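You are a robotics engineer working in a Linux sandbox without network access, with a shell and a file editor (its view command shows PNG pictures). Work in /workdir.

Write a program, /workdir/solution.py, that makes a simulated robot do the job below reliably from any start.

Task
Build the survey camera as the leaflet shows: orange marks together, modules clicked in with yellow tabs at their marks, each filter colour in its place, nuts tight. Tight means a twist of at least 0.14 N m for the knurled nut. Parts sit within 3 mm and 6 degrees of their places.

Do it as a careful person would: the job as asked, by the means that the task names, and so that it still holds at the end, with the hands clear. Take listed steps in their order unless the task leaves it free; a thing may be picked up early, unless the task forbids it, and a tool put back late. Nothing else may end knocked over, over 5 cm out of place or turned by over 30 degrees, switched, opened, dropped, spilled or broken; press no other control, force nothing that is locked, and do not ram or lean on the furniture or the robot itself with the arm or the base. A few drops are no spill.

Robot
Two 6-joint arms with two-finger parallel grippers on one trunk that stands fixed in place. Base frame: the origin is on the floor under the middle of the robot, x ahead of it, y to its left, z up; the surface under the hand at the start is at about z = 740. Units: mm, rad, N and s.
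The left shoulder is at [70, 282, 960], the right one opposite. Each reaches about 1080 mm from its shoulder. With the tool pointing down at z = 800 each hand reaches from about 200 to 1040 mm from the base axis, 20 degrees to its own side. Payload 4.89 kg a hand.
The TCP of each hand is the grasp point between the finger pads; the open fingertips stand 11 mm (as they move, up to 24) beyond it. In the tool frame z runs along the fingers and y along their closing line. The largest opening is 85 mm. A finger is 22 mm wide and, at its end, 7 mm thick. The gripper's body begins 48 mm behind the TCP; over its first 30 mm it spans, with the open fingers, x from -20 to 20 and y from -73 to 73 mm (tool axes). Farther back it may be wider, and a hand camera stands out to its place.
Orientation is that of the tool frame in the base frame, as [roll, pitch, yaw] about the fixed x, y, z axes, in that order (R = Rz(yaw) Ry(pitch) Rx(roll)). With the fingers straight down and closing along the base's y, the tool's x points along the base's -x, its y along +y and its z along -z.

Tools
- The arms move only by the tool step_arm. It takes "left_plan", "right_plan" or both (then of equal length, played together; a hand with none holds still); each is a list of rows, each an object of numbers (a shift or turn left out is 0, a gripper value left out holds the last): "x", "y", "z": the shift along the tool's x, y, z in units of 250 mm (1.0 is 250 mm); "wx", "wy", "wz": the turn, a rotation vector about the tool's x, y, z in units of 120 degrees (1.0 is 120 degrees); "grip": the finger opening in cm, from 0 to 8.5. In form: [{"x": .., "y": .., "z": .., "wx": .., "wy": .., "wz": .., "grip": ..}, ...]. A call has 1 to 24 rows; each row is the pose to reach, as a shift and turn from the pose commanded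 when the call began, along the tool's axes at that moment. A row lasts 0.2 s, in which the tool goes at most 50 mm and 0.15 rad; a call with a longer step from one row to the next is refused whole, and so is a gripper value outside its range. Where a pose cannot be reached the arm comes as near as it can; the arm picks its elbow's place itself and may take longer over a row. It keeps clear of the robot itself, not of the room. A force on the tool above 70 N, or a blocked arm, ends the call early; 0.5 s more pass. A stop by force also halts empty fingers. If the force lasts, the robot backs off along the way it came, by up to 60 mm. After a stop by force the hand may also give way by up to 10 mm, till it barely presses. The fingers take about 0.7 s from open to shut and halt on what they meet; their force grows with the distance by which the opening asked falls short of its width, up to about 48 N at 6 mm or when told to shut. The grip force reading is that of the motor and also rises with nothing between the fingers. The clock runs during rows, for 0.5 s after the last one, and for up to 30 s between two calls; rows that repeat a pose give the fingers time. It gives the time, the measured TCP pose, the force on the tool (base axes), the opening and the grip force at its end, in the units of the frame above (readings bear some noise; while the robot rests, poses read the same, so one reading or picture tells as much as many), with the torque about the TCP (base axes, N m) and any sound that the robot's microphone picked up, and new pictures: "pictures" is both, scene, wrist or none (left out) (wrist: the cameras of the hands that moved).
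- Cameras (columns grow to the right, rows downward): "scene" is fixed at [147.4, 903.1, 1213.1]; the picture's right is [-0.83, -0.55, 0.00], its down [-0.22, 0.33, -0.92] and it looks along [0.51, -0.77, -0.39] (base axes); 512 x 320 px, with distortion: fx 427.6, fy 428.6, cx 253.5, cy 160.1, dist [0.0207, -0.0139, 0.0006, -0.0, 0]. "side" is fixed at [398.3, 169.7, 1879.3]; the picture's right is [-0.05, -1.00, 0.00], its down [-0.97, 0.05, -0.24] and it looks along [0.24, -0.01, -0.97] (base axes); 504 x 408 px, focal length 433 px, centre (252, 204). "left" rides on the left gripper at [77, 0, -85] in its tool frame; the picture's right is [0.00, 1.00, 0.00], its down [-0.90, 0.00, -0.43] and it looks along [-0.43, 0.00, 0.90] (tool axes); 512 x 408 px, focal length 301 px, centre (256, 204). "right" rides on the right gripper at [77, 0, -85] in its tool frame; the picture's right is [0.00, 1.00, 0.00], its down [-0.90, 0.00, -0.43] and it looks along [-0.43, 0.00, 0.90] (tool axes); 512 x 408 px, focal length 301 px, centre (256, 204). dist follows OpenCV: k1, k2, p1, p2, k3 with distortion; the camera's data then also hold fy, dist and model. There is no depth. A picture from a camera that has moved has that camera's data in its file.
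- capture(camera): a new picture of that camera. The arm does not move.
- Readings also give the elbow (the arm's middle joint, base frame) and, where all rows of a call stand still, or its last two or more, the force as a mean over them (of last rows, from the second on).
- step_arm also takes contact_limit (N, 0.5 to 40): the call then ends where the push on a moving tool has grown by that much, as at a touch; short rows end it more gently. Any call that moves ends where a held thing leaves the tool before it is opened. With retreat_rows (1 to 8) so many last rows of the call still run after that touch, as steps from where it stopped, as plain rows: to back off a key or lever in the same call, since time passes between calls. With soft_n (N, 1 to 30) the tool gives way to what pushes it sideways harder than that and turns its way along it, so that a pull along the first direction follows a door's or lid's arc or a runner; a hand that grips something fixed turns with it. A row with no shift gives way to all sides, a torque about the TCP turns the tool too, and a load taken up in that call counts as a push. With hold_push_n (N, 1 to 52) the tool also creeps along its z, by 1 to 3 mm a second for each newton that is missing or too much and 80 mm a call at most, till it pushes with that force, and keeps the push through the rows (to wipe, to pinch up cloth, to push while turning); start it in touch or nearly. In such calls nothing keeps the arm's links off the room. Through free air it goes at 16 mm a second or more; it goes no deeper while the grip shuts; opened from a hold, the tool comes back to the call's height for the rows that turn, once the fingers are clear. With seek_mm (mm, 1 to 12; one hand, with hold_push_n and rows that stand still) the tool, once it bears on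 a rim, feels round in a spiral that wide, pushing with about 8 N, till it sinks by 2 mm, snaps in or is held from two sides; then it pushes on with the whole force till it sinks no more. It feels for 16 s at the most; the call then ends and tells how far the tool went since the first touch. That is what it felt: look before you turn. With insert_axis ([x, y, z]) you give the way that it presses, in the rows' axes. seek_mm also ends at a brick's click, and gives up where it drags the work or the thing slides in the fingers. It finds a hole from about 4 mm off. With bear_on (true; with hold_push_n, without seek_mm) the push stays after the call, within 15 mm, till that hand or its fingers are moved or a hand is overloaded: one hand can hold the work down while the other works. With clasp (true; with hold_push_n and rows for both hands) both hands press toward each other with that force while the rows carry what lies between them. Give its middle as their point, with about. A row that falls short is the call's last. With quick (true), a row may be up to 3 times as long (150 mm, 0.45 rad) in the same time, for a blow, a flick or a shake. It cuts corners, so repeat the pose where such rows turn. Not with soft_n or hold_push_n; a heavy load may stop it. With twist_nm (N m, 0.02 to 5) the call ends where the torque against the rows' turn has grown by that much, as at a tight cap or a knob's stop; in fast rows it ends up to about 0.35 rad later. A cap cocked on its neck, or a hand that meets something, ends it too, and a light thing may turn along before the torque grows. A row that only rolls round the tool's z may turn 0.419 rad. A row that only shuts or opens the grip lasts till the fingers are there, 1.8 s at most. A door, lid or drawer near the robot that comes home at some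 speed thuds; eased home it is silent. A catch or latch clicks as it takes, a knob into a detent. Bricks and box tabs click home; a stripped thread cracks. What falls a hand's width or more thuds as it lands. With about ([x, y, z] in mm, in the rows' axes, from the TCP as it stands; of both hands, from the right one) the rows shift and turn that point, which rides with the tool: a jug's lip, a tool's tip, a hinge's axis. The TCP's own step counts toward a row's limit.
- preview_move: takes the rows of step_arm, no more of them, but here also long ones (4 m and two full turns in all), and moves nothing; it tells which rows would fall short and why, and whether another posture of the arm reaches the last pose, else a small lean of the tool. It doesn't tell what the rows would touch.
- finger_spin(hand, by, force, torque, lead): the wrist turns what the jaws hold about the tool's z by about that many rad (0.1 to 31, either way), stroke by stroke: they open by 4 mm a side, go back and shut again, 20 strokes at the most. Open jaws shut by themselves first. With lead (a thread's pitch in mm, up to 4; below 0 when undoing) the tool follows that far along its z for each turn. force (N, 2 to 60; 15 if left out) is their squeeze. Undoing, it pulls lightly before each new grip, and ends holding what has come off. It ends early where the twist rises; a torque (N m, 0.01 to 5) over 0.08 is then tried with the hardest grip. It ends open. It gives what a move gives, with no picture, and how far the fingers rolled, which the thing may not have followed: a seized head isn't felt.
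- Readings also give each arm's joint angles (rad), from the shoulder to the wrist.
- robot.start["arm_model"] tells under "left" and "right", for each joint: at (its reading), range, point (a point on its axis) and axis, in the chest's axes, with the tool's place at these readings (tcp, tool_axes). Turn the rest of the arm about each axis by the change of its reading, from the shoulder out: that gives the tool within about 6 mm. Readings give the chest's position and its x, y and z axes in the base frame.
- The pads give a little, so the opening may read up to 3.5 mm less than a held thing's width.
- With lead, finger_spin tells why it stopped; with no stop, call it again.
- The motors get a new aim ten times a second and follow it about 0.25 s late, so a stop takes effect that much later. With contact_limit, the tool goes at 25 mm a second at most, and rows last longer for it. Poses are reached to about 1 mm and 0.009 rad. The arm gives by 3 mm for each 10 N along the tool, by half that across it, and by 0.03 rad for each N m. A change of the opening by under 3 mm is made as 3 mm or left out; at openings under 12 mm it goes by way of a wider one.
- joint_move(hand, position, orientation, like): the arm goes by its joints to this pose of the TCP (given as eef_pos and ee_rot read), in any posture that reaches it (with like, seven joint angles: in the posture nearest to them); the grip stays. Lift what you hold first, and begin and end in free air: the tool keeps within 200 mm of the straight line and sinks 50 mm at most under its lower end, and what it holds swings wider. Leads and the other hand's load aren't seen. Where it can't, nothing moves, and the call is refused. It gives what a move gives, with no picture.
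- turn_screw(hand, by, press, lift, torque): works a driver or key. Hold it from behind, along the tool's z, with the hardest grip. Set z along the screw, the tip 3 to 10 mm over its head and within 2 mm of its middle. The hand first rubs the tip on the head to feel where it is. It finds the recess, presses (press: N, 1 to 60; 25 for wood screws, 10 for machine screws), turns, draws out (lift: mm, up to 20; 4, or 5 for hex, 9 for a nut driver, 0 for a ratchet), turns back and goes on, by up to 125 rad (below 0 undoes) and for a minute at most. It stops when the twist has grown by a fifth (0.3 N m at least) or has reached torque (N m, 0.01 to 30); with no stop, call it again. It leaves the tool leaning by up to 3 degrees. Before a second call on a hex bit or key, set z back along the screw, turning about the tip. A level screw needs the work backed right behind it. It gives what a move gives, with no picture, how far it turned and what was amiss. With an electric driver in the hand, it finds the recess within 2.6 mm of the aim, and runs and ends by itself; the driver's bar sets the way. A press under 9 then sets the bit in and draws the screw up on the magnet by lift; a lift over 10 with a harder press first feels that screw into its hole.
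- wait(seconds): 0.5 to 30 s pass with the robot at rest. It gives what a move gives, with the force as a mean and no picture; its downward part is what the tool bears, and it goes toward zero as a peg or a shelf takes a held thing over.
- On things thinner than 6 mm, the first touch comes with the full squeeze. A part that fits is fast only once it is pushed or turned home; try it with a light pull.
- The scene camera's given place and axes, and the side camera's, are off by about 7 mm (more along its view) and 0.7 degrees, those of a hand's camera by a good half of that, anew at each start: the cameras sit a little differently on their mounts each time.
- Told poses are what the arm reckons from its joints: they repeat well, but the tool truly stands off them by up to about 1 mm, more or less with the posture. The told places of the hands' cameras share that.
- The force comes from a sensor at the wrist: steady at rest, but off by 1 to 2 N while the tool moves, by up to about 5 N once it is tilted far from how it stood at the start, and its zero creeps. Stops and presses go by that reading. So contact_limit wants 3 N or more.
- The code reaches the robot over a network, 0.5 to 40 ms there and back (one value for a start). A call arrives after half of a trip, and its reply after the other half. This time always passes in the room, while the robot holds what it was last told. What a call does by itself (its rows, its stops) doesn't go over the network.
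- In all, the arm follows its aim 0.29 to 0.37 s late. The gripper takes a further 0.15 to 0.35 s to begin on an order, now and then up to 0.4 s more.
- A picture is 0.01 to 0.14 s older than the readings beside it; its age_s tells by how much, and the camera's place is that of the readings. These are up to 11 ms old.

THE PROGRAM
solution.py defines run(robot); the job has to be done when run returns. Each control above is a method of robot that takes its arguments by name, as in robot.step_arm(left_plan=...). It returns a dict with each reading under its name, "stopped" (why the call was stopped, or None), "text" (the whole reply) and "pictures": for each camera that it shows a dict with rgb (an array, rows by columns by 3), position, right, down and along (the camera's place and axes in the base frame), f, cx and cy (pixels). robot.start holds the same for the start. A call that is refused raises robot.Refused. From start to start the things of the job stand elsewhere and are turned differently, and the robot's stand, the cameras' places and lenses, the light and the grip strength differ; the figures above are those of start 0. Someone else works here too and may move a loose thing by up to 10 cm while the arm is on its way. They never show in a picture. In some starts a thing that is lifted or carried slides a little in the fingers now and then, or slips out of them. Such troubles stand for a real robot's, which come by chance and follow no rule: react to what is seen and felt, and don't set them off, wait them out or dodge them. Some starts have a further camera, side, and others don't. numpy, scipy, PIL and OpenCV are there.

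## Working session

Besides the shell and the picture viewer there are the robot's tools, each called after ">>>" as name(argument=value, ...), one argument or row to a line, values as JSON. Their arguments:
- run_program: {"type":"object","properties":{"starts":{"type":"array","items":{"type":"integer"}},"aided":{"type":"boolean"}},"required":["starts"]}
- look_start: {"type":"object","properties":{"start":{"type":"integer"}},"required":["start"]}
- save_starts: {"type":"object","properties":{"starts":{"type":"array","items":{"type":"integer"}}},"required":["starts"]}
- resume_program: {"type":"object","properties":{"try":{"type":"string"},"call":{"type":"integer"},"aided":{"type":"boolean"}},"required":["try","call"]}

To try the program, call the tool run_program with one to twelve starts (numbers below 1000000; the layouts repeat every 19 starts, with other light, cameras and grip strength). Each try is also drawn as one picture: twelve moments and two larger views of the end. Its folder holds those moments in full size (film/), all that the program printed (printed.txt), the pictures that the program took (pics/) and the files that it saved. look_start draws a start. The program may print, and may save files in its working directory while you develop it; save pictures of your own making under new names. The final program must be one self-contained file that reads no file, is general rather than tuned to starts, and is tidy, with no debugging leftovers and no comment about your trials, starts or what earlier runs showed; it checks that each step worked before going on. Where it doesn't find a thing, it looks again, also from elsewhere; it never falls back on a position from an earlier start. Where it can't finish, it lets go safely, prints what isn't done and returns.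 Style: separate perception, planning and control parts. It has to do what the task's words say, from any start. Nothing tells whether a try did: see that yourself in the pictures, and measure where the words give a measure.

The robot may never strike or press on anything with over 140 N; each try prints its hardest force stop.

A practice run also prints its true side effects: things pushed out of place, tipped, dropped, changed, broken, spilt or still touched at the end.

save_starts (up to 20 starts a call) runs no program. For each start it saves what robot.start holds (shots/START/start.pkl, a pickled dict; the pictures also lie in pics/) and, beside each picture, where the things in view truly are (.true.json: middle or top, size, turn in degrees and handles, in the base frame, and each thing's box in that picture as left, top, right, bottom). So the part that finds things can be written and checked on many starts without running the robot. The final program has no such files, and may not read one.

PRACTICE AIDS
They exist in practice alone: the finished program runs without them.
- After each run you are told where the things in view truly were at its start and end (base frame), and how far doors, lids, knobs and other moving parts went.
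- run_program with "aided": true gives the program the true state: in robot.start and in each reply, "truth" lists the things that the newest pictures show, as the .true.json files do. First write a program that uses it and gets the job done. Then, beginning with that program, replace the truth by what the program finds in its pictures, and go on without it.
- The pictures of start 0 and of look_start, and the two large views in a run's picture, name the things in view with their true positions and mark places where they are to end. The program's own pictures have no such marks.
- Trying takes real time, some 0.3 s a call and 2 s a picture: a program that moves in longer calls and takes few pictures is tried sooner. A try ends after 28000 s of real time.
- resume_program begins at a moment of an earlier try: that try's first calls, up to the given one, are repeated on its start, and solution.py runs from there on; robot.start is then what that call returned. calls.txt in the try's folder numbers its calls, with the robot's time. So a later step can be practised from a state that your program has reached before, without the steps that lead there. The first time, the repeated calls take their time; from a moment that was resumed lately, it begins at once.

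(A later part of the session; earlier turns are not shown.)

```bash
cd /workdir; cat src/c_scene.py src/d_plan.py
```

```text
# ======================================================================================
# Perception: what is known of the bench and of everything on it
# ======================================================================================

STATION = 680.0    # the kit lies within this distance of the chassis


def agreed(sightings):
    """One part for each place that several sightings give, the surest first."""
    groups = []
    for part in sorted(sightings, key=lambda part: -part.score):
        group = next((g for g in groups if g[0].name == part.name and apart(g[0].pose, part.pose) < 15), None)
        groups.append([part]) if group is None else group.append(part)
    parts = []
    for group in sorted(groups, key=lambda g: -sum(part.score ** 4 for part in g)):
        marked = max(group, key=lambda part: part.mark * part.score)
        pose = flat_pose(*group[0].pose[:3, 3], yaw_of(marked.pose))
        if all(apart(pose, other.pose) > 15 for other in parts):
            parts.append(replace(marked, pose=pose, score=sum(part.score ** 4 for part in group)))
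    return parts


class Scene:
    """The assembly, the loose parts, the trays and the free bench."""

    def __init__(self):
        self.bench_z = BENCH_Z
        self.done = []
        self.assembly = None
        self.loose = []
        self.misses = []    # the places where taking a part has failed
        self.grid = Grid((350, -900), (1200, 900), 2.0)
        self.bench_room = self.tray_room = np.zeros(self.grid.shape, np.float32)
        self.fixtures = np.empty((0, 4))

    def wanted(self, kind):
        return sum(step.kind is kind for step in LEAFLET if step not in self.done)

    def long_parts(self):
        return [part for part in [self.assembly] + self.loose if part and part.kind.mark]

    def obstacles(self, without=()):
        """Everything that stands on the bench, as discs (x, y, radius, top)."""
        return np.vstack([self.fixtures] + [part.discs() for part in [self.assembly] + self.loose if part not in without])

    def _search(self, views, kind):
        known = [part for part in self.long_parts() if part.kind.name == kind.name]
        sightings = [fit_long_part(view, kind, part.pose) for view in views for part in known]
        if not any(sightings):
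            sightings = [find_long_part(view, kind, view.eye[:2] + (150, 0), np.array([220, 300]), self.bench_z)
                         for view in views]
        return agreed(filter(None, sightings))[:1]

    def read_long_parts(self, views):
        """Finds chassis, board and cover in views from high up. Tells whether the chassis showed."""
        chassis = self._search(views, assembly_kind(self.done))
        self.loose = [part for kind in (BOARD, COVER) if self.wanted(kind) for part in self._search(views, kind)]
        self.assembly = chassis[0] if chassis else self.assembly
        return bool(chassis)

    def read_all(self, views):
        """Builds the scene anew from views from high up. Tells whether the chassis showed."""
        if not self.read_long_parts(views):
            return False
        self.loose += agreed(part for view in views for part in find_small_parts(
            view, view.eye[:2] + (150, 0), np.array([300, 450]), self.bench_z, self.long_parts()))
        self._map_ground(views)
        self.loose = [part for part in self.loose if self.belongs(part)]
        return True

    def belongs(self, part):
        """Whether a part is of this kit, and not of the next station."""
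        cell = self.grid.cell(part.place)
        on_tray = part.pose[2, 3] > self.bench_z + TRAY_FLOOR / 2
        return apart(part.pose, self.assembly.pose) < STATION and (self.tray_room if on_tray else self.bench_room)[cell] > 0

    def update(self, view, centre, span):
        """Takes in what a near view shows of the small parts round the centre, and tells them."""
        seen = []
        for part in find_small_parts(view, centre, span, self.bench_z, self.long_parts()):
            if self.belongs(part):
                old = [other for other in self.loose if not other.kind.mark and apart(other.pose, part.pose) < 12]
                self.loose = [other for other in self.loose if other not in old] + [part]
                seen.append(part)
        self.loose = [part for part in self.loose if part.kind.mark or part in seen or not is_gone(view, part)]
        return seen

    def refind(self, view, part, span):
        """A part as a near view shows it, where it was or near by; None if it doesn't show."""
        if part.kind.mark:
            seen = refind_long_part(view, part, self.bench_z)
        else:
            others = [other for other in self.loose if other is not part]
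            seen = [new for new in self.update(view, part.place, span)
                    if new.name == part.name and all(apart(new.pose, other.pose) > 10 for other in others)]
            seen = min(seen, key=lambda new: apart(new.pose, part.pose), default=None)
        return seen and self.swap(part, seen)

    def swap(self, old, new):
        """Puts a new sighting of a part in the place of the old one."""
        if old is self.assembly:
            self.assembly = new
        else:
            self.loose = [part for part in self.loose if part not in (old, new)] + [new]
        return new

    def forget(self, part):
        self.loose = [other for other in self.loose if other is not part]

    def ground_z(self, place):
        return self.bench_z + (TRAY_FLOOR if self.tray_room[self.grid.cell(place)] > 0 else 0.0)

    def _footprint(self, part, margin):
        mask = np.zeros(self.grid.shape, np.uint8)
        outline = np.column_stack(self.grid.cell(hull_of(part.kind, part.pose, 0.0, margin))[::-1])
        return cv2.fillConvexPoly(mask, cv2.convexHull(outline.astype(np.int32)), 1) > 0

    def _map_ground(self, views):
        bench, tray = np.zeros((2,) + self.grid.shape, bool)
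        for view in views:
            (low, low_seen), (high, high_seen) = (self.grid.pixels(view, self.bench_z + z) for z in (0, TRAY_RIM))
            bench |= low_seen & (view.sample(low, view.bench) > 0.5)
            tray |= low_seen & high_seen & (view.sample(low, view.tray) * view.sample(high, view.tray) > 0.5)
        for part in [self.assembly] + self.loose:
            if part.pose[2, 3] < self.bench_z + TRAY_FLOOR / 2:
                bench |= self._footprint(part, 5.0)
                tray &= ~self._footprint(part, 3.0)
        own, any_tray, rims = self._map_trays(views, tray)
        bench = ndimage.binary_closing(bench | any_tray, iterations=6)
        self.bench_room, self.tray_room = (ndimage.distance_transform_edt(mask) * self.grid.step
                                           for mask in (bench & ~any_tray, own))
        self.fixtures = np.vstack(rims + [self._backdrop(bench)])

    def _map_trays(self, views, tray):
        """The masks of this station's trays and of all trays, and the rims as discs."""
        own, every = np.zeros((2,) + self.grid.shape, np.uint8)
        rims = []
        labels, count = ndimage.label(ndimage.binary_closing(ndimage.binary_opening(tray), iterations=3))
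        for label in np.flatnonzero(np.bincount(labels.ravel())[1:] * self.grid.step ** 2 > 8000) + 1:
            box = centre, size, degrees = cv2.minAreaRect(np.argwhere(labels == label).astype(np.float32))
            corners = np.round(cv2.boxPoints(box)[:, ::-1]).astype(np.int32)
            cv2.fillConvexPoly(every, corners, 1)
            pose = flat_pose(*self.grid.place(centre), self.bench_z, np.radians(degrees))
            if abs(pose[1, 3] - self.assembly.pose[1, 3]) < STATION - 200:
                cv2.fillConvexPoly(own, corners, 1)
                rims += [self._wall(views, pose @ flat_pose(0, 0, 0, k * np.pi / 2), *np.roll(size, k) * self.grid.step)
                         for k in range(4)]
        return own > 0, every > 0, rims

    @staticmethod
    def _wall(views, tray_pose, across, length):
        pose = tray_pose @ flat_pose(across / 2, 0)
        fit = fit_pose(views, wall_edges(length), pose, (5, 0, 0, 0, 0, 0.02), (7, 4, 2))
        along = np.arange(1 - length / 2, length / 2, 3.0)
        tops = apply(fit.pose if fit.score > 0.4 else pose, [(-4.0, y, TRAY_RIM) for y in along])
        return np.c_[tops[:, :2], np.full(len(tops), 4.3), tops[:, 2]]

    def _backdrop(self, ground):
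        """What hides the bench behind the chassis (the leaflet), taken to lean back steeply."""
        depth = ndimage.distance_transform_edt(~ground) * self.grid.step
        cells = np.argwhere((depth > 4) & (depth < 100) & (np.indices(depth.shape) % 6 == 0).all(axis=0))
        places = self.grid.place(cells)
        offset = places - self.assembly.place
        rows = np.c_[places, np.full(len(cells), 7.0), self.bench_z + 5 + 1.9 * depth[tuple(cells.T)]]
        return rows[(offset[:, 0] > 50) & (np.abs(offset[:, 1]) < 400)]


def is_gone(view, part):
    """Whether the view shows bare ground where a small part stood."""
    points = ring(part.pose, 4.0, part.kind.face, 12)
    return bool(view.shows(view.project(points)).all()) and sum(ground_round(view, points)) > 0.9 and (
        part.kind is not CUP or sum(ground_round(view, ring(part.pose, 4.0, part.kind.height, 12))) > 0.9)

# ======================================================================================
# Planning: what the arms reach, and the ways there
# ======================================================================================

LEFT, RIGHT = 1, -1
SHOULDER = np.array([60.0, 420.0, 960.0])    # of the left arm, on its upright axis
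WRIST_OFFSET = 133.0                         # from the plane of the arm's links, toward the other arm
STRETCH_LIMIT = 811.0                        # from shoulder to wrist; the arm is straight at 817
UPRIGHT_REACH = 895.0                        # from the shoulder's axis, with the fingers straight down
WRIST_RANGE = np.radians(160)
HOVER = 62.0                                 # parts are looked at and carried from this much higher


def blend(a, b, share):
    return make_pose(a[:3, 3] + share * (b[:3, 3] - a[:3, 3]), a[:3, :3] @ turn(share * rotvec_between(a, b)))


def straight(a, b, step=45.0):
    """The poses from a (left out) to b."""
    count = max(np.linalg.norm(b[:3, 3] - a[:3, 3]) / step, np.linalg.norm(rotvec_between(a, b)) / 0.125)
    count = int(np.ceil(count - 1e-6))
    return [blend(a, b, (k + 1) / count) for k in range(count)]


def wrist_of(side, tool):
    """Where the tool's axis meets the wrist, from the shoulder."""
    return apply(tool, (0, 0, -242.0)) - SHOULDER * (1, side, 1)


def azimuth(side, tool):
    """The direction of the arm's links; at this heading the wrist is in the middle of its range."""
    x, y, _ = wrist_of(side, tool)
    return np.arctan2(y, x) + side * np.arcsin(WRIST_OFFSET / max(np.hypot(x, y), 200))


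def stretch(side, tool):
    """How far the arm has to span from shoulder to wrist for this tool pose."""
    across = np.r_[direction(azimuth(side, tool) + np.pi / 2), 0]
    wrist, last_link = wrist_of(side, tool), np.cross(tool[:3, 2], across)
    return float(np.linalg.norm(wrist - (wrist @ across) * across - 100 * last_link / np.linalg.norm(last_link)))


def wrist_turn(side, tool):
    return wrap(heading_of(tool) - azimuth(side, tool))


def overreach(side, places):
    """How far these places lie beyond an upright tool's reach."""
    return np.maximum(np.linalg.norm(places - SHOULDER[:2] * (1, side), axis=-1) - UPRIGHT_REACH, 0)


@functools.lru_cache(maxsize=None)
def tool_points(gap):
    """Points that fill the fingers and mark out the camera and the wrist, in the tool's frame."""
    sections = np.array(finger_sections(gap))
    sections = np.vstack([sections, (sections[1:] + sections[:-1]) / 2])
    fingers = [(x, side * y, z) for half, inner, outer, z in sections for side in (-1, 1)
               for x in np.linspace(-half, half, 7) for y in np.linspace(inner, outer, 4)]
    camera = apply(CAMERA_ON_TOOL, list(itertools.product((-30, 0, 30), (-25, 0, 25), (0, -35))))
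    return np.vstack([fingers, camera] + [ring(np.eye(4), 55, z, 12) for z in (-110, -190, -270)])


def clearance(points, obstacles, enough=25.0):
    """How far the points stay from the discs, beside or above them."""
    low, high = points.min(axis=0) - enough - 16, points.max(axis=0) + enough + 16
    near = obstacles[np.all((obstacles[:, :2] > low[:2]) & (obstacles[:, :2] < high[:2]), axis=1)
                     & (obstacles[:, 3] > low[2] + 16)]
    points = points[points[:, 2] < near[:, 3].max(initial=0) + enough]
    beside = cdist(points[:, :2], near[:, :2]) - near[:, 2]
    return float(np.maximum(beside, points[:, 2:] - near[:, 3]).min(initial=enough))


def sweep(side, a, b, step):
    """The poses from a (left out) to b, turning the way that the wrist allows."""
    start, end = (azimuth(side, tool) + wrist_turn(side, tool) for tool in (a, b))
    a_plain, b_plain = (make_pose(tool[:3, 3], turn(-UP * heading) @ tool[:3, :3])
                        for tool, heading in ((a, start), (b, end)))
    spin = abs(end - start) + np.linalg.norm(rotvec_between(a_plain, b_plain))
    count = int(np.ceil(max(1, np.linalg.norm(b[:3, 3] - a[:3, 3]) / step, spin / 0.12)))
    poses = []
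    for share in np.arange(1, count + 1) / count:
        plain = blend(a_plain, b_plain, share)
        poses.append(make_pose(plain[:3, 3], turn(UP * (start + share * (end - start))) @ plain[:3, :3]))
    return poses


def route(scene, side, start, end, points, step):
    """The way over everything on the bench, for a tool with these points riding on it."""
    def over(tool):
        return raised(tool, max(0.0, scene.bench_z + HOVER - 2 - apply(tool, points)[:, 2].min()))

    def drawn_back(tool):
        for _ in range(30):
            if stretch(side, tool) < STRETCH_LIMIT and clearance(apply(tool, points), scene.fixtures) > 8:
                break
            tool = shifted(tool, np.r_[-4 * direction(azimuth(side, tool)), 0])
        return tool

    across = [drawn_back(over(tool)) for tool in sweep(side, over(start), over(end), 0.9 * step)[:-1]]
    corners = [start, over(start), *across, over(end), end]
    return [pose for a, b in zip(corners, corners[1:]) for pose in straight(a, b, step)] + [end]


def viewpoint(side, point, distance, heading=0.0, tilt=0.0, aside=0.0):
    """A tool pose from which the camera sees the point, aside mm off the picture's middle.
    The tool leans as far as it takes to reach."""
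    x, y, _ = point - SHOULDER * (1, side, 1)
    axis = np.array([y, -x, 0]) / np.hypot(x, y)
    for lean in np.radians(np.arange(0, 41, 4)):
        tool = make_pose(rotation=turn(axis * lean)) @ tool_pose((0, 0, 0), heading, tilt)
        tool = shifted(tool, point - apply(tool @ CAMERA_ON_TOOL, (aside, 0, distance)))
        if stretch(side, tool) < STRETCH_LIMIT - 15:
            break
    return tool


# ======================================================================================
# Planning: how to take a part, and where to put it
# ======================================================================================

YAWS = np.radians(np.arange(0, 360, 15))
TILTS = np.radians([0, 6, -6, 12, -12, 18, -18, 24, -24])
DRAG_EFFORT = 20.0
SPIN_START = np.radians(75)    # of the wrist, which leaves room for the strokes that run a nut down


@dataclass(frozen=True)
class Stance:
    """A part's pose with the fingers round it, how wide they may open there, and what that costs."""
    pose: np.ndarray
    gap: float
    cost: float


@dataclass(frozen=True)
class Move:
    """One hand takes a part and leaves it elsewhere. hold is the tool's pose in the part's frame;
    step is the step of the leaflet that this does, if any."""
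    side: int
    part: Part
    grip: Grip
    hold: np.ndarray
    pick: Stance
    place: Stance
    cost: float
    step: Step = None


def hold_of(grip, heading, tilt):
    tips = (grip.x, grip.y, grip.tips + 11 * abs(np.sin(tilt)))
    return tool_pose(tips, heading, tilt) @ make_pose((grip.aside, 0, -tip_reach(grip.width)))


def turned_round(pose):
    return [pose @ flat_pose(0, 0, 0, yaw) for yaw in YAWS]


def best_stance(side, poses, grip, hold, obstacles, wrist=0.0):
    """The best of these poses of a part for the hand to hold it in, or None."""
    best = None
    for pose in poses:
        tool = pose @ hold
        span, twist = stretch(side, raised(tool, HOVER)), wrist_turn(side, tool)
        if span > STRETCH_LIMIT or abs(twist) > WRIST_RANGE:
            continue
        for room, strain in ((13.0, 0.0), (7.0, 12.0)):
            gap = max(grip.width + room, 15.0)
            cost = strain + 5 * abs(twist - wrist) + 0.5 * max(span - 790, 0)
            if best is None or cost < best.cost:
                free = clearance(apply(tool, tool_points(gap)), obstacles)
                cost += 8 * max(6 - free, 0)
                if free > 1.0 and (best is None or cost < best.cost):
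                    best = Stance(pose, gap, cost)
    return best


def plan_move(scene, part, targets, step=None):
    """The best way to take a part to one of the target poses, or None."""
    obstacles = scene.obstacles(without=[part])
    sources = turned_round(part.pose) if part.kind.round else [part.pose]
    seated = step.kind if step else None
    best = None
    grips = [grip for grip in part.kind.grips if not (step and grip.makeshift)]
    for tilt, side, grip in itertools.product(TILTS[:{NUT: 1, MODULE: 5}.get(seated)], (LEFT, RIGHT), grips):
        base = 200 * abs(tilt) + grip.drawback
        headings = [0.0] if part.kind.round else YAWS if grip.heading is None else grip.heading + np.array([0, np.pi])
        for heading in headings:
            if best and best.cost <= base:
                break
            hold = hold_of(grip, heading, tilt)
            pick = best_stance(side, sources, grip, hold, obstacles)
            place = pick and best_stance(side, targets, grip, hold, obstacles, SPIN_START * (seated is NUT))
            if place and (best is None or base + pick.cost + place.cost < best.cost):
                best = Move(side, part, grip, hold, pick, place, base + pick.cost + place.cost, step)
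    return best


def amended(scene, move, part):
    """The move, for its part as seen anew; None if that asks for a new plan."""
    yaw = yaw_of(move.pick.pose if part.kind.round else part.pose)
    pose = flat_pose(*part.pose[:3, 3], yaw)
    alike = apart(pose, move.pick.pose) < 10 and abs(yaw_between(pose, move.pick.pose)) < 0.35
    pick = alike and best_stance(move.side, [pose], move.grip, move.hold, scene.obstacles(without=[part]))
    return replace(move, part=part, pick=pick) if pick else None


def next_steps(scene):
    """The steps that may come next: those left of the leaflet's first unfinished kind."""
    left = [step for step in LEAFLET if step not in scene.done]
    return [step for step in left if step.kind is left[0].kind]


def parts_for(scene, step):
    return [part for part in scene.loose if part.kind is step.kind and part.colour == step.colour]


def plan_fitting(scene, busy_side):
    """The best move that does a next step, or None."""
    moves = []
    for step in next_steps(scene):
        seat = step.seat(scene.assembly.pose)
        moves += [plan_move(scene, part, turned_round(seat) if step.kind.round else [seat], step=step)
                  for part in parts_for(scene, step)]
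        if any(moves) and not step.colour:
            break

    def cost(move):
        misses = sum(np.linalg.norm(place - move.part.place) < 12 for place in scene.misses)
        return move.cost + 10 * (move.side != busy_side) + 60 * misses

    return min(filter(None, moves), key=cost, default=None)


def free_places(scene, part, keep_out=None):
    """Poses on open bench or tray for a part; near ones, and those that both arms reach, first."""
    places = scene.grid.points(0.0)[::7, ::7, :2].reshape(-1, 2)
    room = np.maximum(scene.bench_room, scene.tray_room)[::7, ::7].ravel()
    keep = (room > part.kind.radius + 14) & (np.linalg.norm(places - scene.assembly.place, axis=1) < STATION - 200)
    places, obstacles = places[keep], scene.obstacles(without=[part])
    obstacles = obstacles if keep_out is None else np.vstack([obstacles, keep_out])
    room = np.min(cdist(places, obstacles[:, :2]) - obstacles[:, 2], axis=1) - part.kind.radius
    costs = (np.linalg.norm(places - part.place, axis=1) + 8 * np.maximum(30 - room, 0)
             + 4 * (overreach(LEFT, places + (15, 0)) + overreach(RIGHT, places + (15, 0))))
    return [flat_pose(*places[k], scene.ground_z(places[k]), yaw_of(part.pose)) for k in np.argsort(costs) if room[k] > 8]


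def plan_relocation(scene, part, keep_out=None, least=0.0):
    """A move that takes a part to a free place at least so far off, or None."""
    places = [pose for pose in free_places(scene, part, keep_out) if apart(pose, part.pose) >= least]
    for pose in places[:120:10]:
        move = plan_move(scene, part, turned_round(pose))
        if move:
            return move
    return None


def resting_places(scene, move):
    """Where the part of a move that failed can be put down: where it came from, or elsewhere."""
    obstacles = scene.obstacles()
    if clearance(hull_of(move.part.kind, move.pick.pose, 0.0), obstacles) > 0:
        yield move.pick
    for pose in free_places(scene, move.part)[:300:15]:
        stance = best_stance(move.side, turned_round(pose), move.grip, move.hold, obstacles)
        if stance:
            yield stance


def plan_easing(scene):
    """A move that eases the next step: it brings its part nearer, or takes a neighbour away."""
    parts = [part for step in next_steps(scene) for part in parts_for(scene, step)]
    neighbours = [other for part in parts for other in scene.loose
                  if not other.kind.mark and 0 < apart(part.pose, other.pose) < part.kind.radius + 45]
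    return next(filter(None, (plan_relocation(scene, part, least=40.0) for part in parts + neighbours)), None)


def awkwardness(scene, pose):
    """How badly the arms reach the seats that are left, with the chassis at this pose."""
    left = [step for step in LEAFLET if step not in scene.done]
    seats = apply(pose, [(step.x, step.y, 0) for step in left])[:, :2]
    beyond = np.array([overreach(LEFT, seats), overreach(RIGHT, seats)])
    by_both = beyond.max(axis=0) * [step.kind is not NUT for step in left]
    return float(np.sum(5 * beyond.min(axis=0) + 4 * (by_both > 0) + 0.1 * by_both))


def plan_drag(scene):
    """A move that slides the assembly to where the arms reach it better, or that first clears
    a small part out of its way; None if it is best left where it is."""
    start = scene.assembly.pose
    outline = rectangle(166, 106, 10, 8, 2)[0]
    outline = np.c_[outline, np.zeros(len(outline))]
    small = [part for part in scene.loose if not part.kind.mark]
    fixed = scene.obstacles(without=small + [scene.assembly])

    def room_of(pose):
        points = apply(pose, outline)
        return min(scene.bench_room[scene.grid.cell(points)].min() + 2, clearance(points, fixed))

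    best_cost, best = awkwardness(scene, start), None
    if best_cost < DRAG_EFFORT:
        return None
    targets = [flat_pose(*start[:3, 3] + (dx, dy, 0), yaw_of(start) + np.radians(degrees))
               for dx in range(0, -301, -10) for dy in range(-100, 101, 10) for degrees in (0, -12, 12, -24, 24)]
    efforts = [DRAG_EFFORT + 0.1 * apart(start, pose) + 25 * abs(rotvec_between(start, pose)[2]) + awkwardness(scene, pose)
               for pose in targets]
    least_room = min(room_of(start), 8.0) - 1
    for index in np.argsort(efforts):
        if efforts[index] >= best_cost:
            break
        way = straight(start, targets[index], 12.0)
        if not way or any(room_of(pose) < least_room for pose in way[::-1]):
            continue
        swept = np.vstack([replace(scene.assembly, pose=pose).discs() for pose in way])
        in_the_way = [part for part in small if clearance(part.pose[None, :3, 3], swept, 50.0) < part.kind.radius + 8]
        cost = efforts[index] + 12 * len(in_the_way) + max(20 - room_of(way[-1]), 0)
        if cost < best_cost:
            move = (plan_relocation(scene, in_the_way[0], swept) if in_the_way
                    else plan_move(scene, scene.assembly, [targets[index]]))
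            if move:
                best_cost, best = cost, move
    return best
```

```bash
cd /workdir; cat src/f_control.py src/g_job.py
```

```text
# ======================================================================================
# Control: one arm with its gripper and camera
# ======================================================================================


class Setback(Exception):
    """Something didn't go as planned; it may be tried again."""


class Lost(Setback):
    """A part has to be searched for."""


class Blocked(Setback):
    """A place is taken."""


class Hand:
    """Moves one tool through poses of the base frame. aim is the pose last commanded; load is the
    part in the fingers, with its pose in the tool's frame."""

    def __init__(self, robot, name):
        self.robot, self.name = robot, name
        self.side = LEFT if name == 'left' else RIGHT
        self.reply = robot.start
        self.aim = self.pose
        self.mount = np.eye(4)
        self.load = None
        self.heard = ''

    def reading(self, key):
        return self.reply[f'{self.name}_{key}']

    @property
    def pose(self):
        return make_pose(self.reading('eef_pos'), Rotation.from_euler('xyz', self.reading('ee_rot')).as_matrix())

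    @property
    def gap(self):
        return float(self.reading('finger_gap'))

    @property
    def twist(self):
        """The torque against a turn about the tool's z."""
        return float(-self.pose[:3, 2] @ self.reading('moment'))

    @property
    def load_z(self):
        return (self.pose @ self.load.pose)[2, 3]

    def look(self):
        return View(self.robot.capture(camera=self.name)['pictures'][self.name], self.gap, self.mount)

    def _rows(self, poses, gap):
        rows = []
        for pose in poses:
            shift = apply(inverse(self.aim), pose[:3, 3]) / 250
            spin = rotvec_between(self.aim, pose) / np.radians(120)
            rows.append(dict(zip(('x', 'y', 'z', 'wx', 'wy', 'wz'), map(float, (*shift, *spin)))))
            if gap is not None:
                rows[-1]['grip'] = float(np.clip(gap, 0, 85)) / 10
        return rows

    def _take_in(self, reply, aim=None):
        self.reply = reply
        self.heard += str(reply.get('heard', ''))
        astray = aim is None or reply['stopped'] or np.linalg.norm(aim[:3, 3] - self.pose[:3, 3]) > 3
        self.aim = self.pose if astray else aim
        return reply['stopped']

    def follow(self, poses, gap=None, **options):
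        """Plays one row for each pose. Tells why the arm stopped early, or None."""
        for first in range(0, len(poses), 24):
            batch = poses[first:first + 24]
            reply = self.robot.step_arm(**{self.name + '_plan': self._rows(batch, gap)}, **options)
            if self._take_in(reply, None if 'hold_push_n' in options else batch[-1]):
                return reply['stopped']
        return None

    def glide(self, target, step=45.0, **options):
        return self.follow(straight(self.aim, target, step) + [target], **options)

    def set_gap(self, gap):
        return self.follow([self.aim], gap)

    def align(self, target, tolerance=0.3):
        """Corrects the aim till the fingertips truly stand as at target."""
        tips = (0, 0, 28.0)
        for _ in range(4):
            miss = apply(target, tips) - apply(self.pose, tips)
            spin = rotvec_between(self.pose, target)
            if np.linalg.norm(miss[:2]) < tolerance and abs(miss[2]) < 0.8 and np.linalg.norm(spin) < 0.008:
                break
            self.follow([shifted(self.aim, 0.7 * miss) @ make_pose(rotation=turn(0.5 * spin))] * 2)

    def sink(self, z, step, limit):
        """Goes straight down till the TCP is at z. Tells whether it touched something first."""
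        return bool(self.glide(raised(self.aim, z - self.pose[2, 3]), step, contact_limit=limit))

    def rise(self, height=HOVER):
        return self.glide(raised(self.aim, height), 15.0)

    def press(self, force, **options):
        """Pushes straight down."""
        down = [float(value) for value in -self.aim[2, :3]]
        leaning = {'insert_axis': down} if down[2] < 0.999 else {}
        return self.follow([self.aim] * 3, hold_push_n=force, **leaning, **options)

    def spin(self, angle):
        """Runs the nut in the fingers along its thread. Tells how far they rolled, and why they stopped."""
        stopped = self._take_in(self.robot.finger_spin(
            hand=self.name, by=angle, force=15, torque=0.07, lead=float(np.sign(angle) * THREAD_PITCH)))
        return abs(float(self.reply.get('fingers rolled', 0.0))), stopped


# ======================================================================================
# Control: looking, and moving parts about
# ======================================================================================

PARKED = np.array([450.0, 480.0, 1000.0])    # the left hand; the right one mirrors it
SURVEY = [(600, 150), (780, 150), (780, 450), (600, 450)]
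SURVEY_Z = 1055.0
# Viewpoints on a part: the camera's distance, heading and tilt (degrees), and how far aside it looks.
CALIBRATION = [(230, 0, 0, 0), (190, 55, 0, -55), (240, 35, 28, 40), (240, -35, 28, -40), (280, -55, 0, 90)]
SECOND_LOOKS = [(240, 0, 0, 0), (330, 35, 0, 130), (330, -35, 0, -130), (220, 0, 25, 0)]


class Handler:
    """Works with one hand at a time while the other is parked."""

    def __init__(self, robot):
        self.hands = {LEFT: Hand(robot, 'left'), RIGHT: Hand(robot, 'right')}
        self.hand = self.hands[RIGHT]
        self.scene = Scene()
        self.move = None    # the move that last took hold of a part

    def use(self, side):
        if side != self.hand.side:
            self.park()
            self.hand = self.hands[side]

    def park(self):
        self.travel(tool_pose(PARKED * (1, self.hand.side, 1), 0.0))

    def travel(self, target, gap=None):
        hand = self.hand
        points = tool_points(round(max(hand.gap, gap or 0)))
        if hand.load:
            points = np.vstack([points, hull_of(hand.load.kind, hand.load.pose)])
        stopped = hand.follow(route(self.scene, hand.side, hand.aim, target, points, 28.0 if hand.load else 45.0), gap)
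        self.check_load()
        if stopped:
            raise Setback(f'the {hand.name} arm stopped on its way: {stopped}')

    def check_load(self):
        hand = self.hand
        if hand.load and hand.gap < 3.0:
            name, hand.load = hand.load.name, None
            raise Lost(f'the {name} slipped from the fingers')

    def look(self):
        view = self.hand.look()
        if self.hand.load:
            view.paint(view.hidden, hull_of(self.hand.load.kind, view.tool @ self.hand.load.pose, margin=2.5))
        return view

    def look_at(self, part, distance, heading, tilt, aside):
        point = part.pose[:3, 3] + UP * part.kind.face
        self.travel(viewpoint(self.hand.side, point, distance, np.radians(heading), np.radians(tilt), aside),
                    None if self.hand.load else 85.0)
        return self.look()

    def survey(self, shift=(0, 0)):
        """Pictures of the whole bench from high up, for each hand."""
        views = {}
        for side in (-self.hand.side, self.hand.side):
            self.use(side)
            views[side] = []
            for x, y in SURVEY:
                self.travel(tool_pose((x + shift[0], side * (y + shift[1]), SURVEY_Z), 0.0), 85.0)
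                views[side].append(self.look())
        return views

    def read_scene(self, views):
        for side, hand in self.hands.items():
            for view in views[side]:
                view.set_mount(hand.mount)
        if not self.scene.read_all(views[LEFT] + views[RIGHT]):
            raise Lost('the chassis was not found')
        self.sight(self.scene.assembly, here=False)

    def calibrate(self, side):
        """Finds how a hand's camera sits, from views round a long part. Tells the bench's height."""
        self.use(side)
        for part in sorted(self.scene.long_parts(), key=lambda part: -side * part.place[1]):
            views = [self.look_at(part, *stand) for stand in CALIBRATION]
            seen = {view: find_long_part(view, part.kind, part.place, 25, BENCH_Z, LEVEL) for view in views}
            views = [view for view in views if seen[view]]
            if len(views) >= 4:
                mount, fit = fit_mount(views, part.kind.edges, [seen[view].pose for view in views], np.eye(4))
                if fit.score > 0.5:
                    self.hand.mount = mount
                    return fit.pose[2, 3] - TRAY_FLOOR * (fit.pose[2, 3] > BENCH_Z + TRAY_FLOOR / 2)
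        raise Setback(f'the {self.hand.name} camera could not be calibrated')

    def views_of(self, part, here=True):
        """Pictures of a part: from where the hand stands if here, then from other viewpoints."""
        if here:
            yield self.look()
        for stand in SECOND_LOOKS:
            yield self.look_at(part, *stand)

    def sight(self, part, here=True):
        """Finds a part anew, and looks till its way round is beyond doubt."""
        for count, view in enumerate(self.views_of(part, here)):
            seen = self.scene.refind(view, part, 135 if count else 70)
            if seen and (seen.kind.mark is None or seen.mark > PLAIN_MARK):
                return seen
            part = seen or part
        self.scene.forget(part)
        raise Lost(f'the {part.name} is not where it was')

    def grip(self, move):
        """Looks at the part from over it and closes the fingers on it. Gives the move as amended."""
        self.use(move.side)
        hand, name = self.hand, move.part.name
        self.travel(raised(move.pick.pose @ move.hold, HOVER), move.pick.gap)
        part = self.sight(move.part)
        move = amended(self.scene, move, part)
        if move is None or (part.kind is MODULE and move.step and part.mark < PLAIN_TAB):
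            raise Setback(f'the {name} lies otherwise than planned')
        tool = move.pick.pose @ move.hold
        self.travel(raised(tool, HOVER), move.pick.gap)
        hand.align(raised(tool, HOVER), 0.6)
        self.scene.misses.append(part.place)
        if hand.sink(tool[2, 3], 5.0, 6.0):
            raise Setback(f'the fingers met something on their way down to the {name}')
        hand.align(tool, 0.8)
        miss = apply(inverse(hand.pose) @ tool, (0, 0, 24.0)) - (0, 0, 24.0)
        hand.set_gap(0.0)
        if not max(move.grip.width - 4.0, 1.0) < hand.gap < move.grip.width + 2.5:
            hand.set_gap(move.pick.gap)
            raise Setback(f'the fingers did not close on the {name}')
        self.scene.misses.pop()
        hand.load = replace(part, pose=shifted(inverse(move.hold), miss * (1, 0, 1)))
        self.move = move
        return move

    def take(self, move):
        move = self.grip(move)
        self.scene.forget(move.part)
        self.hand.look()
        self.hand.rise()
        self.check_load()
        return move

    def release(self, gap):
        self.hand.set_gap(gap)
        self.hand.load = None
        self.hand.rise()

    def set_down(self, stance):
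        """Stands the part in the fingers on the bench or a tray."""
        hand, part = self.hand, self.hand.load
        tool = stance.pose @ inverse(part.pose)
        self.travel(raised(tool, HOVER))
        if not hand.sink(tool[2, 3] + 6, 5.0, 6.0):
            hand.sink(tool[2, 3] - 6, 2.0, 4.0)
        self.check_load()
        if hand.load_z > stance.pose[2, 3] + 8:
            raise Blocked(f'the place for the {part.name} is not free')
        self.release(stance.gap)
        self.scene.loose.append(replace(part, pose=stance.pose))

    def relocate(self, move):
        self.set_down(self.take(move).place)

    def drag(self, move):
        """Slides the assembly over the bench."""
        move = self.grip(move)
        hand = self.hand
        stopped = hand.glide(raised(move.place.pose @ move.hold, 0.5), 5.0, contact_limit=14.0)
        pose = hand.pose @ hand.load.pose
        self.release(move.place.gap)
        self.scene.assembly = replace(move.part, pose=flat_pose(*pose[:2, 3], self.scene.bench_z, yaw_of(pose)))
        self.sight(self.scene.assembly, here=False)
        if stopped:
            raise Setback('the chassis met something on its way')


# ======================================================================================
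# Control: the job
# ======================================================================================

CLICK_FORCES = (25.0, 38.0, 50.0)
PATIENCE = 12          # moves and recoveries for one step
# How far over its seat a part stands once it is in its socket or on its thread, before it goes home.
ENTERED = {MODULE: (-2.0, 3.9), NUT: (2.5, 7.0)}
TIGHT = 0.14           # N m
TIGHTENING = 0.22


class Builder(Handler):
    """Follows the leaflet."""

    def begin(self):
        views = self.survey()
        if not self.scene.read_long_parts(views[LEFT] + views[RIGHT]):
            raise Setback('the chassis was not found')
        self.scene.bench_z = float(np.mean([self.calibrate(side) for side in (self.hand.side, -self.hand.side)]))
        self.read_scene(views)

    def advance(self):
        """Does the next step of the leaflet, or what makes way for it."""
        scene = self.scene
        move = plan_drag(scene) if not scene.done else None
        move = move or plan_fitting(scene, self.hand.side) or plan_drag(scene) or plan_easing(scene)
        if move is None:
            raise Lost(f'no {next_steps(scene)[0].kind.name} can be brought to its place')
        if move.step:
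            self.fit(move)
        elif move.part is scene.assembly:
            self.drag(move)
        else:
            self.relocate(move)

    def fit(self, move):
        """Takes a part to its seat. The assembly is sighted from over the seat: past a small part
        in the fingers, or before a long one is fetched."""
        scene, step = self.scene, move.step
        seat = inverse(scene.assembly.pose) @ move.place.pose
        over_seat = raised(move.place.pose @ move.hold, HOVER)
        self.use(move.side)
        if step.kind.mark:
            self.travel(viewpoint(move.side, move.place.pose[:3, 3], 215, heading_of(over_seat)), 85.0)
            self.sight(scene.assembly)
        move = self.take(move)
        if not step.kind.mark:
            self.travel(over_seat)
            self.sight(scene.assembly)
        seat = scene.assembly.pose @ seat
        if not best_stance(move.side, [seat], move.grip, move.hold, scene.obstacles()):
            raise Setback('the chassis lies otherwise than planned')
        self.insert(step, seat)
        if step.kind is NUT:
            self.run_down(step, seat)
            self.tighten(step)
        self.release(move.place.gap)
        self.confirm(step)

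    def insert(self, step, seat):
        hand = self.hand
        tool = seat @ inverse(hand.load.pose)
        self.travel(raised(tool, HOVER))
        hand.align(raised(tool, HOVER), 0.6)
        if hand.sink(tool[2, 3] + step.kind.entry + 3, 5.0, 6.0):
            raise Setback(f'the {step.name} met something on its way down')
        hand.align(raised(tool, step.kind.entry + 3))
        low, high = ENTERED.get(step.kind, (-2.5, 2.0))
        hand.heard = ''
        if not hand.sink(tool[2, 3] + low - 3, 2.0, 4.0):
            raise Setback(f'the {step.name} found nothing to stand on')
        for seek in ({}, {'seek_mm': 4}):
            hand.press(6.0 if step.kind is NUT and not seek else 10.0, **seek)
            self.check_load()
            if low < hand.load_z - seat[2, 3] < high and (step.kind is not MODULE or self.click()):
                return
            if hand.load_z - seat[2, 3] < low:
                break
            hand.press(4.0)
        raise Setback(f'the {step.name} did not go in')

    def click(self):
        for force in CLICK_FORCES:
            if 'snap' not in self.hand.heard:
                self.hand.press(force)
        return 'snap' in self.hand.heard

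    def run_down(self, step, seat):
        hand, rolled, stopped = self.hand, 0.0, None
        start = hand.pose
        while not stopped and rolled < 60:
            angle, stopped = hand.spin(20.0)
            rolled += max(angle, 1.0)
            hand.follow(sweep(hand.side, hand.aim, make_pose(hand.aim[:3, 3], start[:3, :3]), 10.0))

    def tighten(self, step):
        hand = self.hand
        for push in (18.0, 26.0, 34.0):
            zero = hand.twist
            hand.set_gap(0.0)
            hand.press(push)
            start, missing = hand.pose, max(TIGHTENING - (hand.twist - zero), 0.1)
            stopped = hand.follow([hand.aim @ flat_pose(0, 0, 0, 0.03 * k) for k in range(1, 25)], twist_nm=missing)
            if stopped and 'torque' in stopped:
                return
            hand.set_gap(26.0)
            hand.glide(make_pose(hand.aim[:3, 3], start[:3, :3]))
        raise Setback(f'the {step.name} did not come tight')

    def confirm(self, step):
        """Ticks a step off once a picture shows it done."""
        assembly = replace(self.scene.assembly, kind=assembly_kind(self.scene.done + [step]))
        for view in self.views_of(assembly):
            seen = refind_long_part(view, assembly, self.scene.bench_z)
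            if seen and shows_fitted(view, step, seen.pose):
                self.scene.done.append(step)
                self.scene.assembly = seen
                return
        raise Lost(f'the {step.name} does not show in its place')

    def put_back(self):
        """Gets the hand up and empty."""
        hand = self.hand
        if hand.pose[2, 3] < self.scene.bench_z + 100:
            hand.rise()
        self.check_load()
        if hand.load:
            for stance in itertools.islice(resting_places(self.scene, self.move), 4):
                with contextlib.suppress(Blocked):
                    return self.set_down(stance)
            raise Setback(f'the {hand.load.name} could not be put down')

    def recover(self, setback, count):
        touched = self.hand.load is not None
        self.put_back()
        if isinstance(setback, Lost):
            self.read_scene(self.survey(45 * direction(2.4 * count)))
        elif touched:
            self.sight(self.scene.assembly, here=False)

    def build(self):
        """Works till the leaflet is through, or till a step has failed too often."""
        self.begin()
        setback, turns = None, 0
        while len(self.scene.done) < len(LEAFLET) and turns < PATIENCE:
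            done = len(self.scene.done)
            try:
                self.recover(setback, turns) if setback else self.advance()
                setback = None
            except Setback as new:
                print(new)
                setback = new
            turns = 0 if len(self.scene.done) > done else turns + 1
        self.park()
```

```bash
cd /workdir; for f in dev/mk.sh dev/rec.py dev/dbg.py dev/r1.py dev/lib.py dev/an.py dev/sh.py dev/pl.py dev/pal.py; do echo "=== $f"; cat $f; done; ls runs | tr '\n' ' '
```

```text
=== dev/mk.sh
#!/bin/bash
# usage: mk.sh extra-files...
cd /workdir; cat src/[a-y]_*.py dev/rec.py "$@" > solution.py; python3 -m py_compile solution.py
=== dev/rec.py

# ---- development recorder (never part of the final file) ----
import pickle as _pickle, traceback as _tb
class _Rec:
    def __init__(s,robot):
        s._r=robot;s.start=robot.start;s.Refused=robot.Refused;s.n=0
        s._f=open('log.pkl','wb');s._save('start',{},robot.start)
    def _save(s,name,kw,d):
        e=dict(d)
        if e.get('pictures'): e['pictures']={k:{**p,'rgb':cv2.imencode('.png',np.ascontiguousarray(p['rgb']))[1]} for k,p in e['pictures'].items()}
        _pickle.dump((name,kw,e),s._f);s._f.flush()
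    def __getattr__(s,name):
        f=getattr(s._r,name)
        def call(**kw):
            try: d=f(**kw)
            except s.Refused as x:
                s._save(name,kw,{'refused':str(x)});raise
            s.n+=1;s._save(name,kw,d);return d
        return call
def sp(m): return np.r_[m[:3,3],np.degrees(yaw_of(m)),np.degrees(lean_of(m))].round(2)
def show(m): return np.r_[m[:3,3],Rotation.from_matrix(m[:3,:3]).as_rotvec()*1000].round(2)
np.set_printoptions(suppress=True,linewidth=200)
=== dev/dbg.py

# ---- development tracing ----
_tf=open('trace.txt','w');_print=print
def _log(*a,**k): _print(*a,file=_tf,flush=True)
def print(*a): _log('!!',*a);_print(*a)
def _trace(cls,name,before=None,after=None):
    f=getattr(cls,name)
    def g(self,*a,**k):
        h=getattr(self,'hand',self)
        if before: _log(f'#{h.robot.n} t{h.reply["clock"]:.0f}',name,before(self,*a,**k),flush=True)
        r=f(self,*a,**k);h=getattr(self,'hand',self)
        if after: _log(f'#{h.robot.n}  ',name,'->',after(self,r,*a,**k),flush=True)
        return r
    setattr(cls,name,g)
def _mv(s,m): return f"{'L' if m.side>0 else 'R'} {m.part.name} {sp(m.pick.pose)[:4]} -> {m.step.name if m.step else sp(m.place.pose)[:4]} cost {m.cost:.0f} tilt {np.degrees(np.arccos(-m.hold[2,2])):.0f} w{m.grip.width} gaps {m.pick.gap} {m.place.gap}"
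for _n in ('fit','drag','relocate'): _trace(Builder,_n,_mv)
_trace(Builder,'sight',None,lambda s,r,p,**k:f'{r.name} {sp(r.pose)[:4]} d{apart(r.pose,p.pose):.1f} s{r.score:.2f} m{r.mark:.2f}')
_trace(Builder,'calibrate',None,lambda s,r,side:f'{show(s.hand.mount)} z {r:.2f}')
_trace(Builder,'begin',None,lambda s,r:[(p.name[:3],*p.place.round().astype(int).tolist()) for p in s.scene.loose])
_trace(Builder,'grip',None,lambda s,r,m:f'gap {s.hand.gap}')
def _st(s,r,*a,**k): return f"{a} {k} z {s.load_z if s.load else 0:.1f} F {s.reading('force')} M {s.reading('moment')} gap {s.gap} {s.reply.get('heard','')} {r}"
for _n in ('press','spin'): _trace(Hand,_n,None,_st)
_trace(Builder,'insert',lambda s,st,seat:f'seat z {seat[2,3]:.1f}')
_trace(Builder,'confirm',lambda s,st:'',lambda s,r,st:f'{sp(s.scene.assembly.pose)} s{s.scene.assembly.score:.2f}')
_trace(Builder,'tighten',None,lambda s,r,*a:_st(s.hand,s.hand.reply['stopped']))
_pb=Builder.put_back
def _pb2(s):
    r=_pb(s)
    if getattr(s,'_fell',None) is not None:
        part=Part(NUT,flat_pose(*s._fell[:2],s.scene.bench_z));s._fell=None
        for st in [(220,0,0,0),(220,60,20,0),(220,-60,20,0),(220,0,-15,0)]:
            try: s.look_at(part,*st);_log(f'#{s.hand.robot.n} fall look')
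            except Setback as x: _log('look failed',x)
    return r
Builder.put_back=_pb2
_cl=Builder.check_load
def _cl2(s):
    try: _cl(s)
    except Lost: s._fell=s.hand.pose[:3,3];raise
Builder.check_load=_cl2
=== dev/r1.py
def run(robot):
    b=Builder(_Rec(robot))
    try: b.build()
    except Exception: print(_tb.format_exc()[-700:])
    print('DONE',len(b.scene.done),b.hand.reply['clock'])
=== dev/lib.py
import glob,pickle,sys,os
for _f in sorted(glob.glob('/workdir/src/[a-y]_*.py')): exec(compile(open(_f).read(),_f,'exec'))
from mont import mont
from ld import load
def overlay(view,items,scale=3,hidden=None,crop=True,gamma=.7,pad=10):
    im=cv2.resize((255*(view.rgb[...,::-1]/255.)**gamma).astype('u1'),None,fx=scale,fy=scale,interpolation=cv2.INTER_CUBIC);A=[]
    h=view.hidden if hidden is None else hidden
    cs,_=cv2.findContours(cv2.resize(h,None,fx=scale,fy=scale,interpolation=cv2.INTER_NEAREST),cv2.RETR_LIST,cv2.CHAIN_APPROX_SIMPLE);cv2.drawContours(im,cs,-1,(255,128,0),1)
    for edges,pose in items:
        m=match_edges(view,edges,pose,2,hidden);ok=m.found&(abs(m.misfit(pose))<.8)
        for u,o in zip(view.project(apply(pose,m.points)),ok):
            cv2.circle(im,tuple(((u+.5)*scale).astype(int).tolist()),1,(0,255,0) if o else (0,0,255),-1);A.append(u)
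    if crop and A:
        lo=np.maximum((np.min(A,0)-pad)*scale,0).astype(int);hi=((np.max(A,0)+pad)*scale).astype(int);im=im[lo[1]:hi[1],lo[0]:hi[0]]
    return im
def show(m): return np.r_[m[:3,3],Rotation.from_matrix(m[:3,:3]).as_rotvec()*1000].round(2)
def sp(m): return np.r_[m[:3,3],np.degrees(yaw_of(m)),np.degrees(lean_of(m))].round(2)
np.set_printoptions(suppress=True,linewidth=200)
def folder(run):
    a,_,b=str(run).partition('_');return glob.glob(f'/workdir/runs/{int(a):03d}_start{b or "*"}')[0]
def log(run):
    f=open(folder(run)+'/log.pkl','rb');out=[]
    while True:
        try: n,kw,d=pickle.load(f)
        except EOFError: return out
        if d.get('pictures'): d['pictures']={k:{**p,'rgb':cv2.imdecode(p['rgb'],1)} for k,p in d['pictures'].items()}
        out.append((n,kw,d))
def shots(run):
    "call number -> (hand, picture, gap)"
    out={};gap={}
    for i,(n,kw,d) in enumerate(log(run)):
        for h in('left','right'):
            if h+'_finger_gap' in d: gap[h]=d[h+'_finger_gap']
        if n!='start':
            for k,p in (d.get('pictures') or {}).items(): out[i]=(k,p,gap.get(k))
    return out
def gam(p,g=.6): return (255*(p['rgb'][...,::-1]/255.)**g).astype('u1')
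=== dev/an.py
from lib import *
import re
NM={'chassis':'camera chassis','board':'sensor board','cover':'camera cover','module':'sensor module','filter cup':'filter cup','nut':'knurled nut'}
def trace(run):
    f=folder(run);p=f+'/trace.txt'
    return open(p if os.path.exists(p) else f+'/printed.txt').read().split('\n')
def errors(run,L=None):
    L=L or log(run);out=[]
    for l in trace(run):
        m=re.match(r'#(\d+) +sight -> (.*?) \[(.*?)\] d\S+ s(\S+)',l)
        if not m: continue
        i=int(m[1]);name=[v for k,v in NM.items() if k in m[2]][0];x=np.array(m[3].split(),float)
        T=[t for t in L[i][2].get('truth') or [] if t['name']==name]
        if not T: continue
        t=min(T,key=lambda t:np.linalg.norm(x[:2]-t['centre'][:2]));e=x[:2]-t['centre'][:2]
        if np.linalg.norm(e)<10: out.append((i,L[i][1]['camera'][0],m[2].split()[-1],*e.round(1),round(float(np.degrees(wrap(np.radians(x[3]-t['yaw'])))),1),float(m[4])))
    return out
if __name__=='__main__':
  for r in sys.argv[1:]:
    print(r,' | '.join('%d%s %s %.1f %.1f y%.0f s%.2f'%e for e in errors(r) if e[2] in('chassis','board','cover','module')))
=== dev/sh.py
from lib import *
# sh.py run cols scale [calls...]  (env CROP=l,t,r,b)
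S=shots(sys.argv[1]);ks=[int(k) for k in sys.argv[4:]] or list(S)
c=[int(x) for x in os.environ.get('CROP','0,0,512,408').split(',')]
mont([gam(S[k][1],float(os.environ.get('G',.7)))[c[1]:c[3],c[0]:c[2]] for k in ks],'/workdir/v/a.png',int(sys.argv[2]),float(sys.argv[3]),ks);print(list(S))
=== dev/pl.py
from lib import *
# pl.py run from to : compact list of calls
L=log(sys.argv[1]);a,b=int(sys.argv[2]),int(sys.argv[3])
for i in range(a,min(b+1,len(L))):
    n,kw,d=L[i]
    h=kw.get('hand') or kw.get('camera') or ('left' if 'left_plan' in kw else 'right')
    pl=kw.get(h+'_plan') or []
    if 'refused' in d: print(i,n,d);continue
    o={k:v for k,v in kw.items() if 'plan' not in k and k not in('hand','camera')}
    g=pl[-1].get('grip') if pl else None
    R=Rotation.from_euler('xyz',d[h+'_ee_rot']).as_matrix() if h+'_ee_rot' in d else None
    if R is None: print(i,n,h);continue
    print(i,n[:4],h[0],len(pl) or '',o or '','' if g is None else f'g{g*10:.0f}',f"t{d['clock']:.0f}",d[h+'_eef_pos'],f"h{np.degrees(heading_of(make_pose(rotation=R))):.1f}",'F',d[h+'_force'],'M',d[h+'_moment'],'gap',d[h+'_finger_gap'],d[h+'_finger_force'],d.get('heard',''),(d['stopped'] or '')[:int(os.environ.get('W',70))])
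=== dev/pal.py
from an import *
# tones of each paint, from confirm pictures
acc={}
def mounts(r):
    M={}
    for l,h in zip([l for l in trace(r) if 'calibrate' in l],('right','left')):
        x=np.array(re.search(r'\[(.*)\]',l)[1].split(),float);M[h]=nudge(np.r_[x[:3],x[3:]/1000])
    return M
def confirms(r):
    done=[];cur=None
    for l in trace(r):
        m=re.match(r'#(\d+) t\d+ fit.*-> (.*) cost',l)
        if m: cur=next(st for st in LEAFLET if st.name==m[2])
        m=re.match(r'#(\d+) +confirm -> \[(.*?)\]',l)
        if m:
            x=np.array(m[2].split(),float);done=done+[cur];yield int(m[1]),flat_pose(*x[:3],np.radians(x[3])),done
if __name__=='__main__':
  for r in sys.argv[1:]:
    S=shots(r);M=mounts(r)
    for i,A,done in confirms(r):
        h,p,g=S[i];v=View(p,g,M[h]);parts=[Part(CHASSIS,A)]+[Part(s.kind,s.seat(A),colour=s.colour) for s in done]
        P=np.vstack([apply(q.pose,q.skin[0]) for q in parts]);C=np.concatenate([q.skin[2] for q in parts]);K=np.concatenate([[q.kind.name]*len(q.skin[2]) for q in parts])
        px=v.project(P);ok=v.shows(px);P,C,K,px=P[ok],C[ok],K[ok],px[ok].round().astype(int);d=np.linalg.norm(P-v.eye,axis=1)
        Z=np.full((408,512),1e4,np.float32);np.minimum.at(Z,(px[:,1],px[:,0]),d);Z=cv2.erode(Z,np.ones((7,7)));vis=d<Z[px[:,1],px[:,0]]+2.5
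        for k in set(K):
            for c in set(C[K==k]):
                m=vis&(K==k)&(C==c)
                if m.sum()>30: acc.setdefault((k,list(PAINTS)[c]),[]).append(v.tones[px[m,1],px[m,0]][:300])
        acc.setdefault(('-','bench'),[]).append(v.tones[v.bench>0][::300]);acc.setdefault(('-','tray'),[]).append(v.tones[v.tray>0][::100])
  for k in sorted(acc):
    a=np.vstack(acc[k]);print(k,*[np.percentile(a[:,j],[10,50,90]).round(2) for j in range(3)])
002_start0 003_start8 004_start0 005_start0 006_start0 007_start0 008_start0 009_start0 010_start0 011_start20 011_start21 011_start22 011_start23 011_start24 011_start25 012_start20 012_start21 012_start23 012_start24 013_start20 013_start21 013_start23 013_start24 013_start26 013_start27 014_start28 014_start29 014_start30 014_start31 014_start32 014_start33 014_start34 014_start35 014_start36 014_start37 
```

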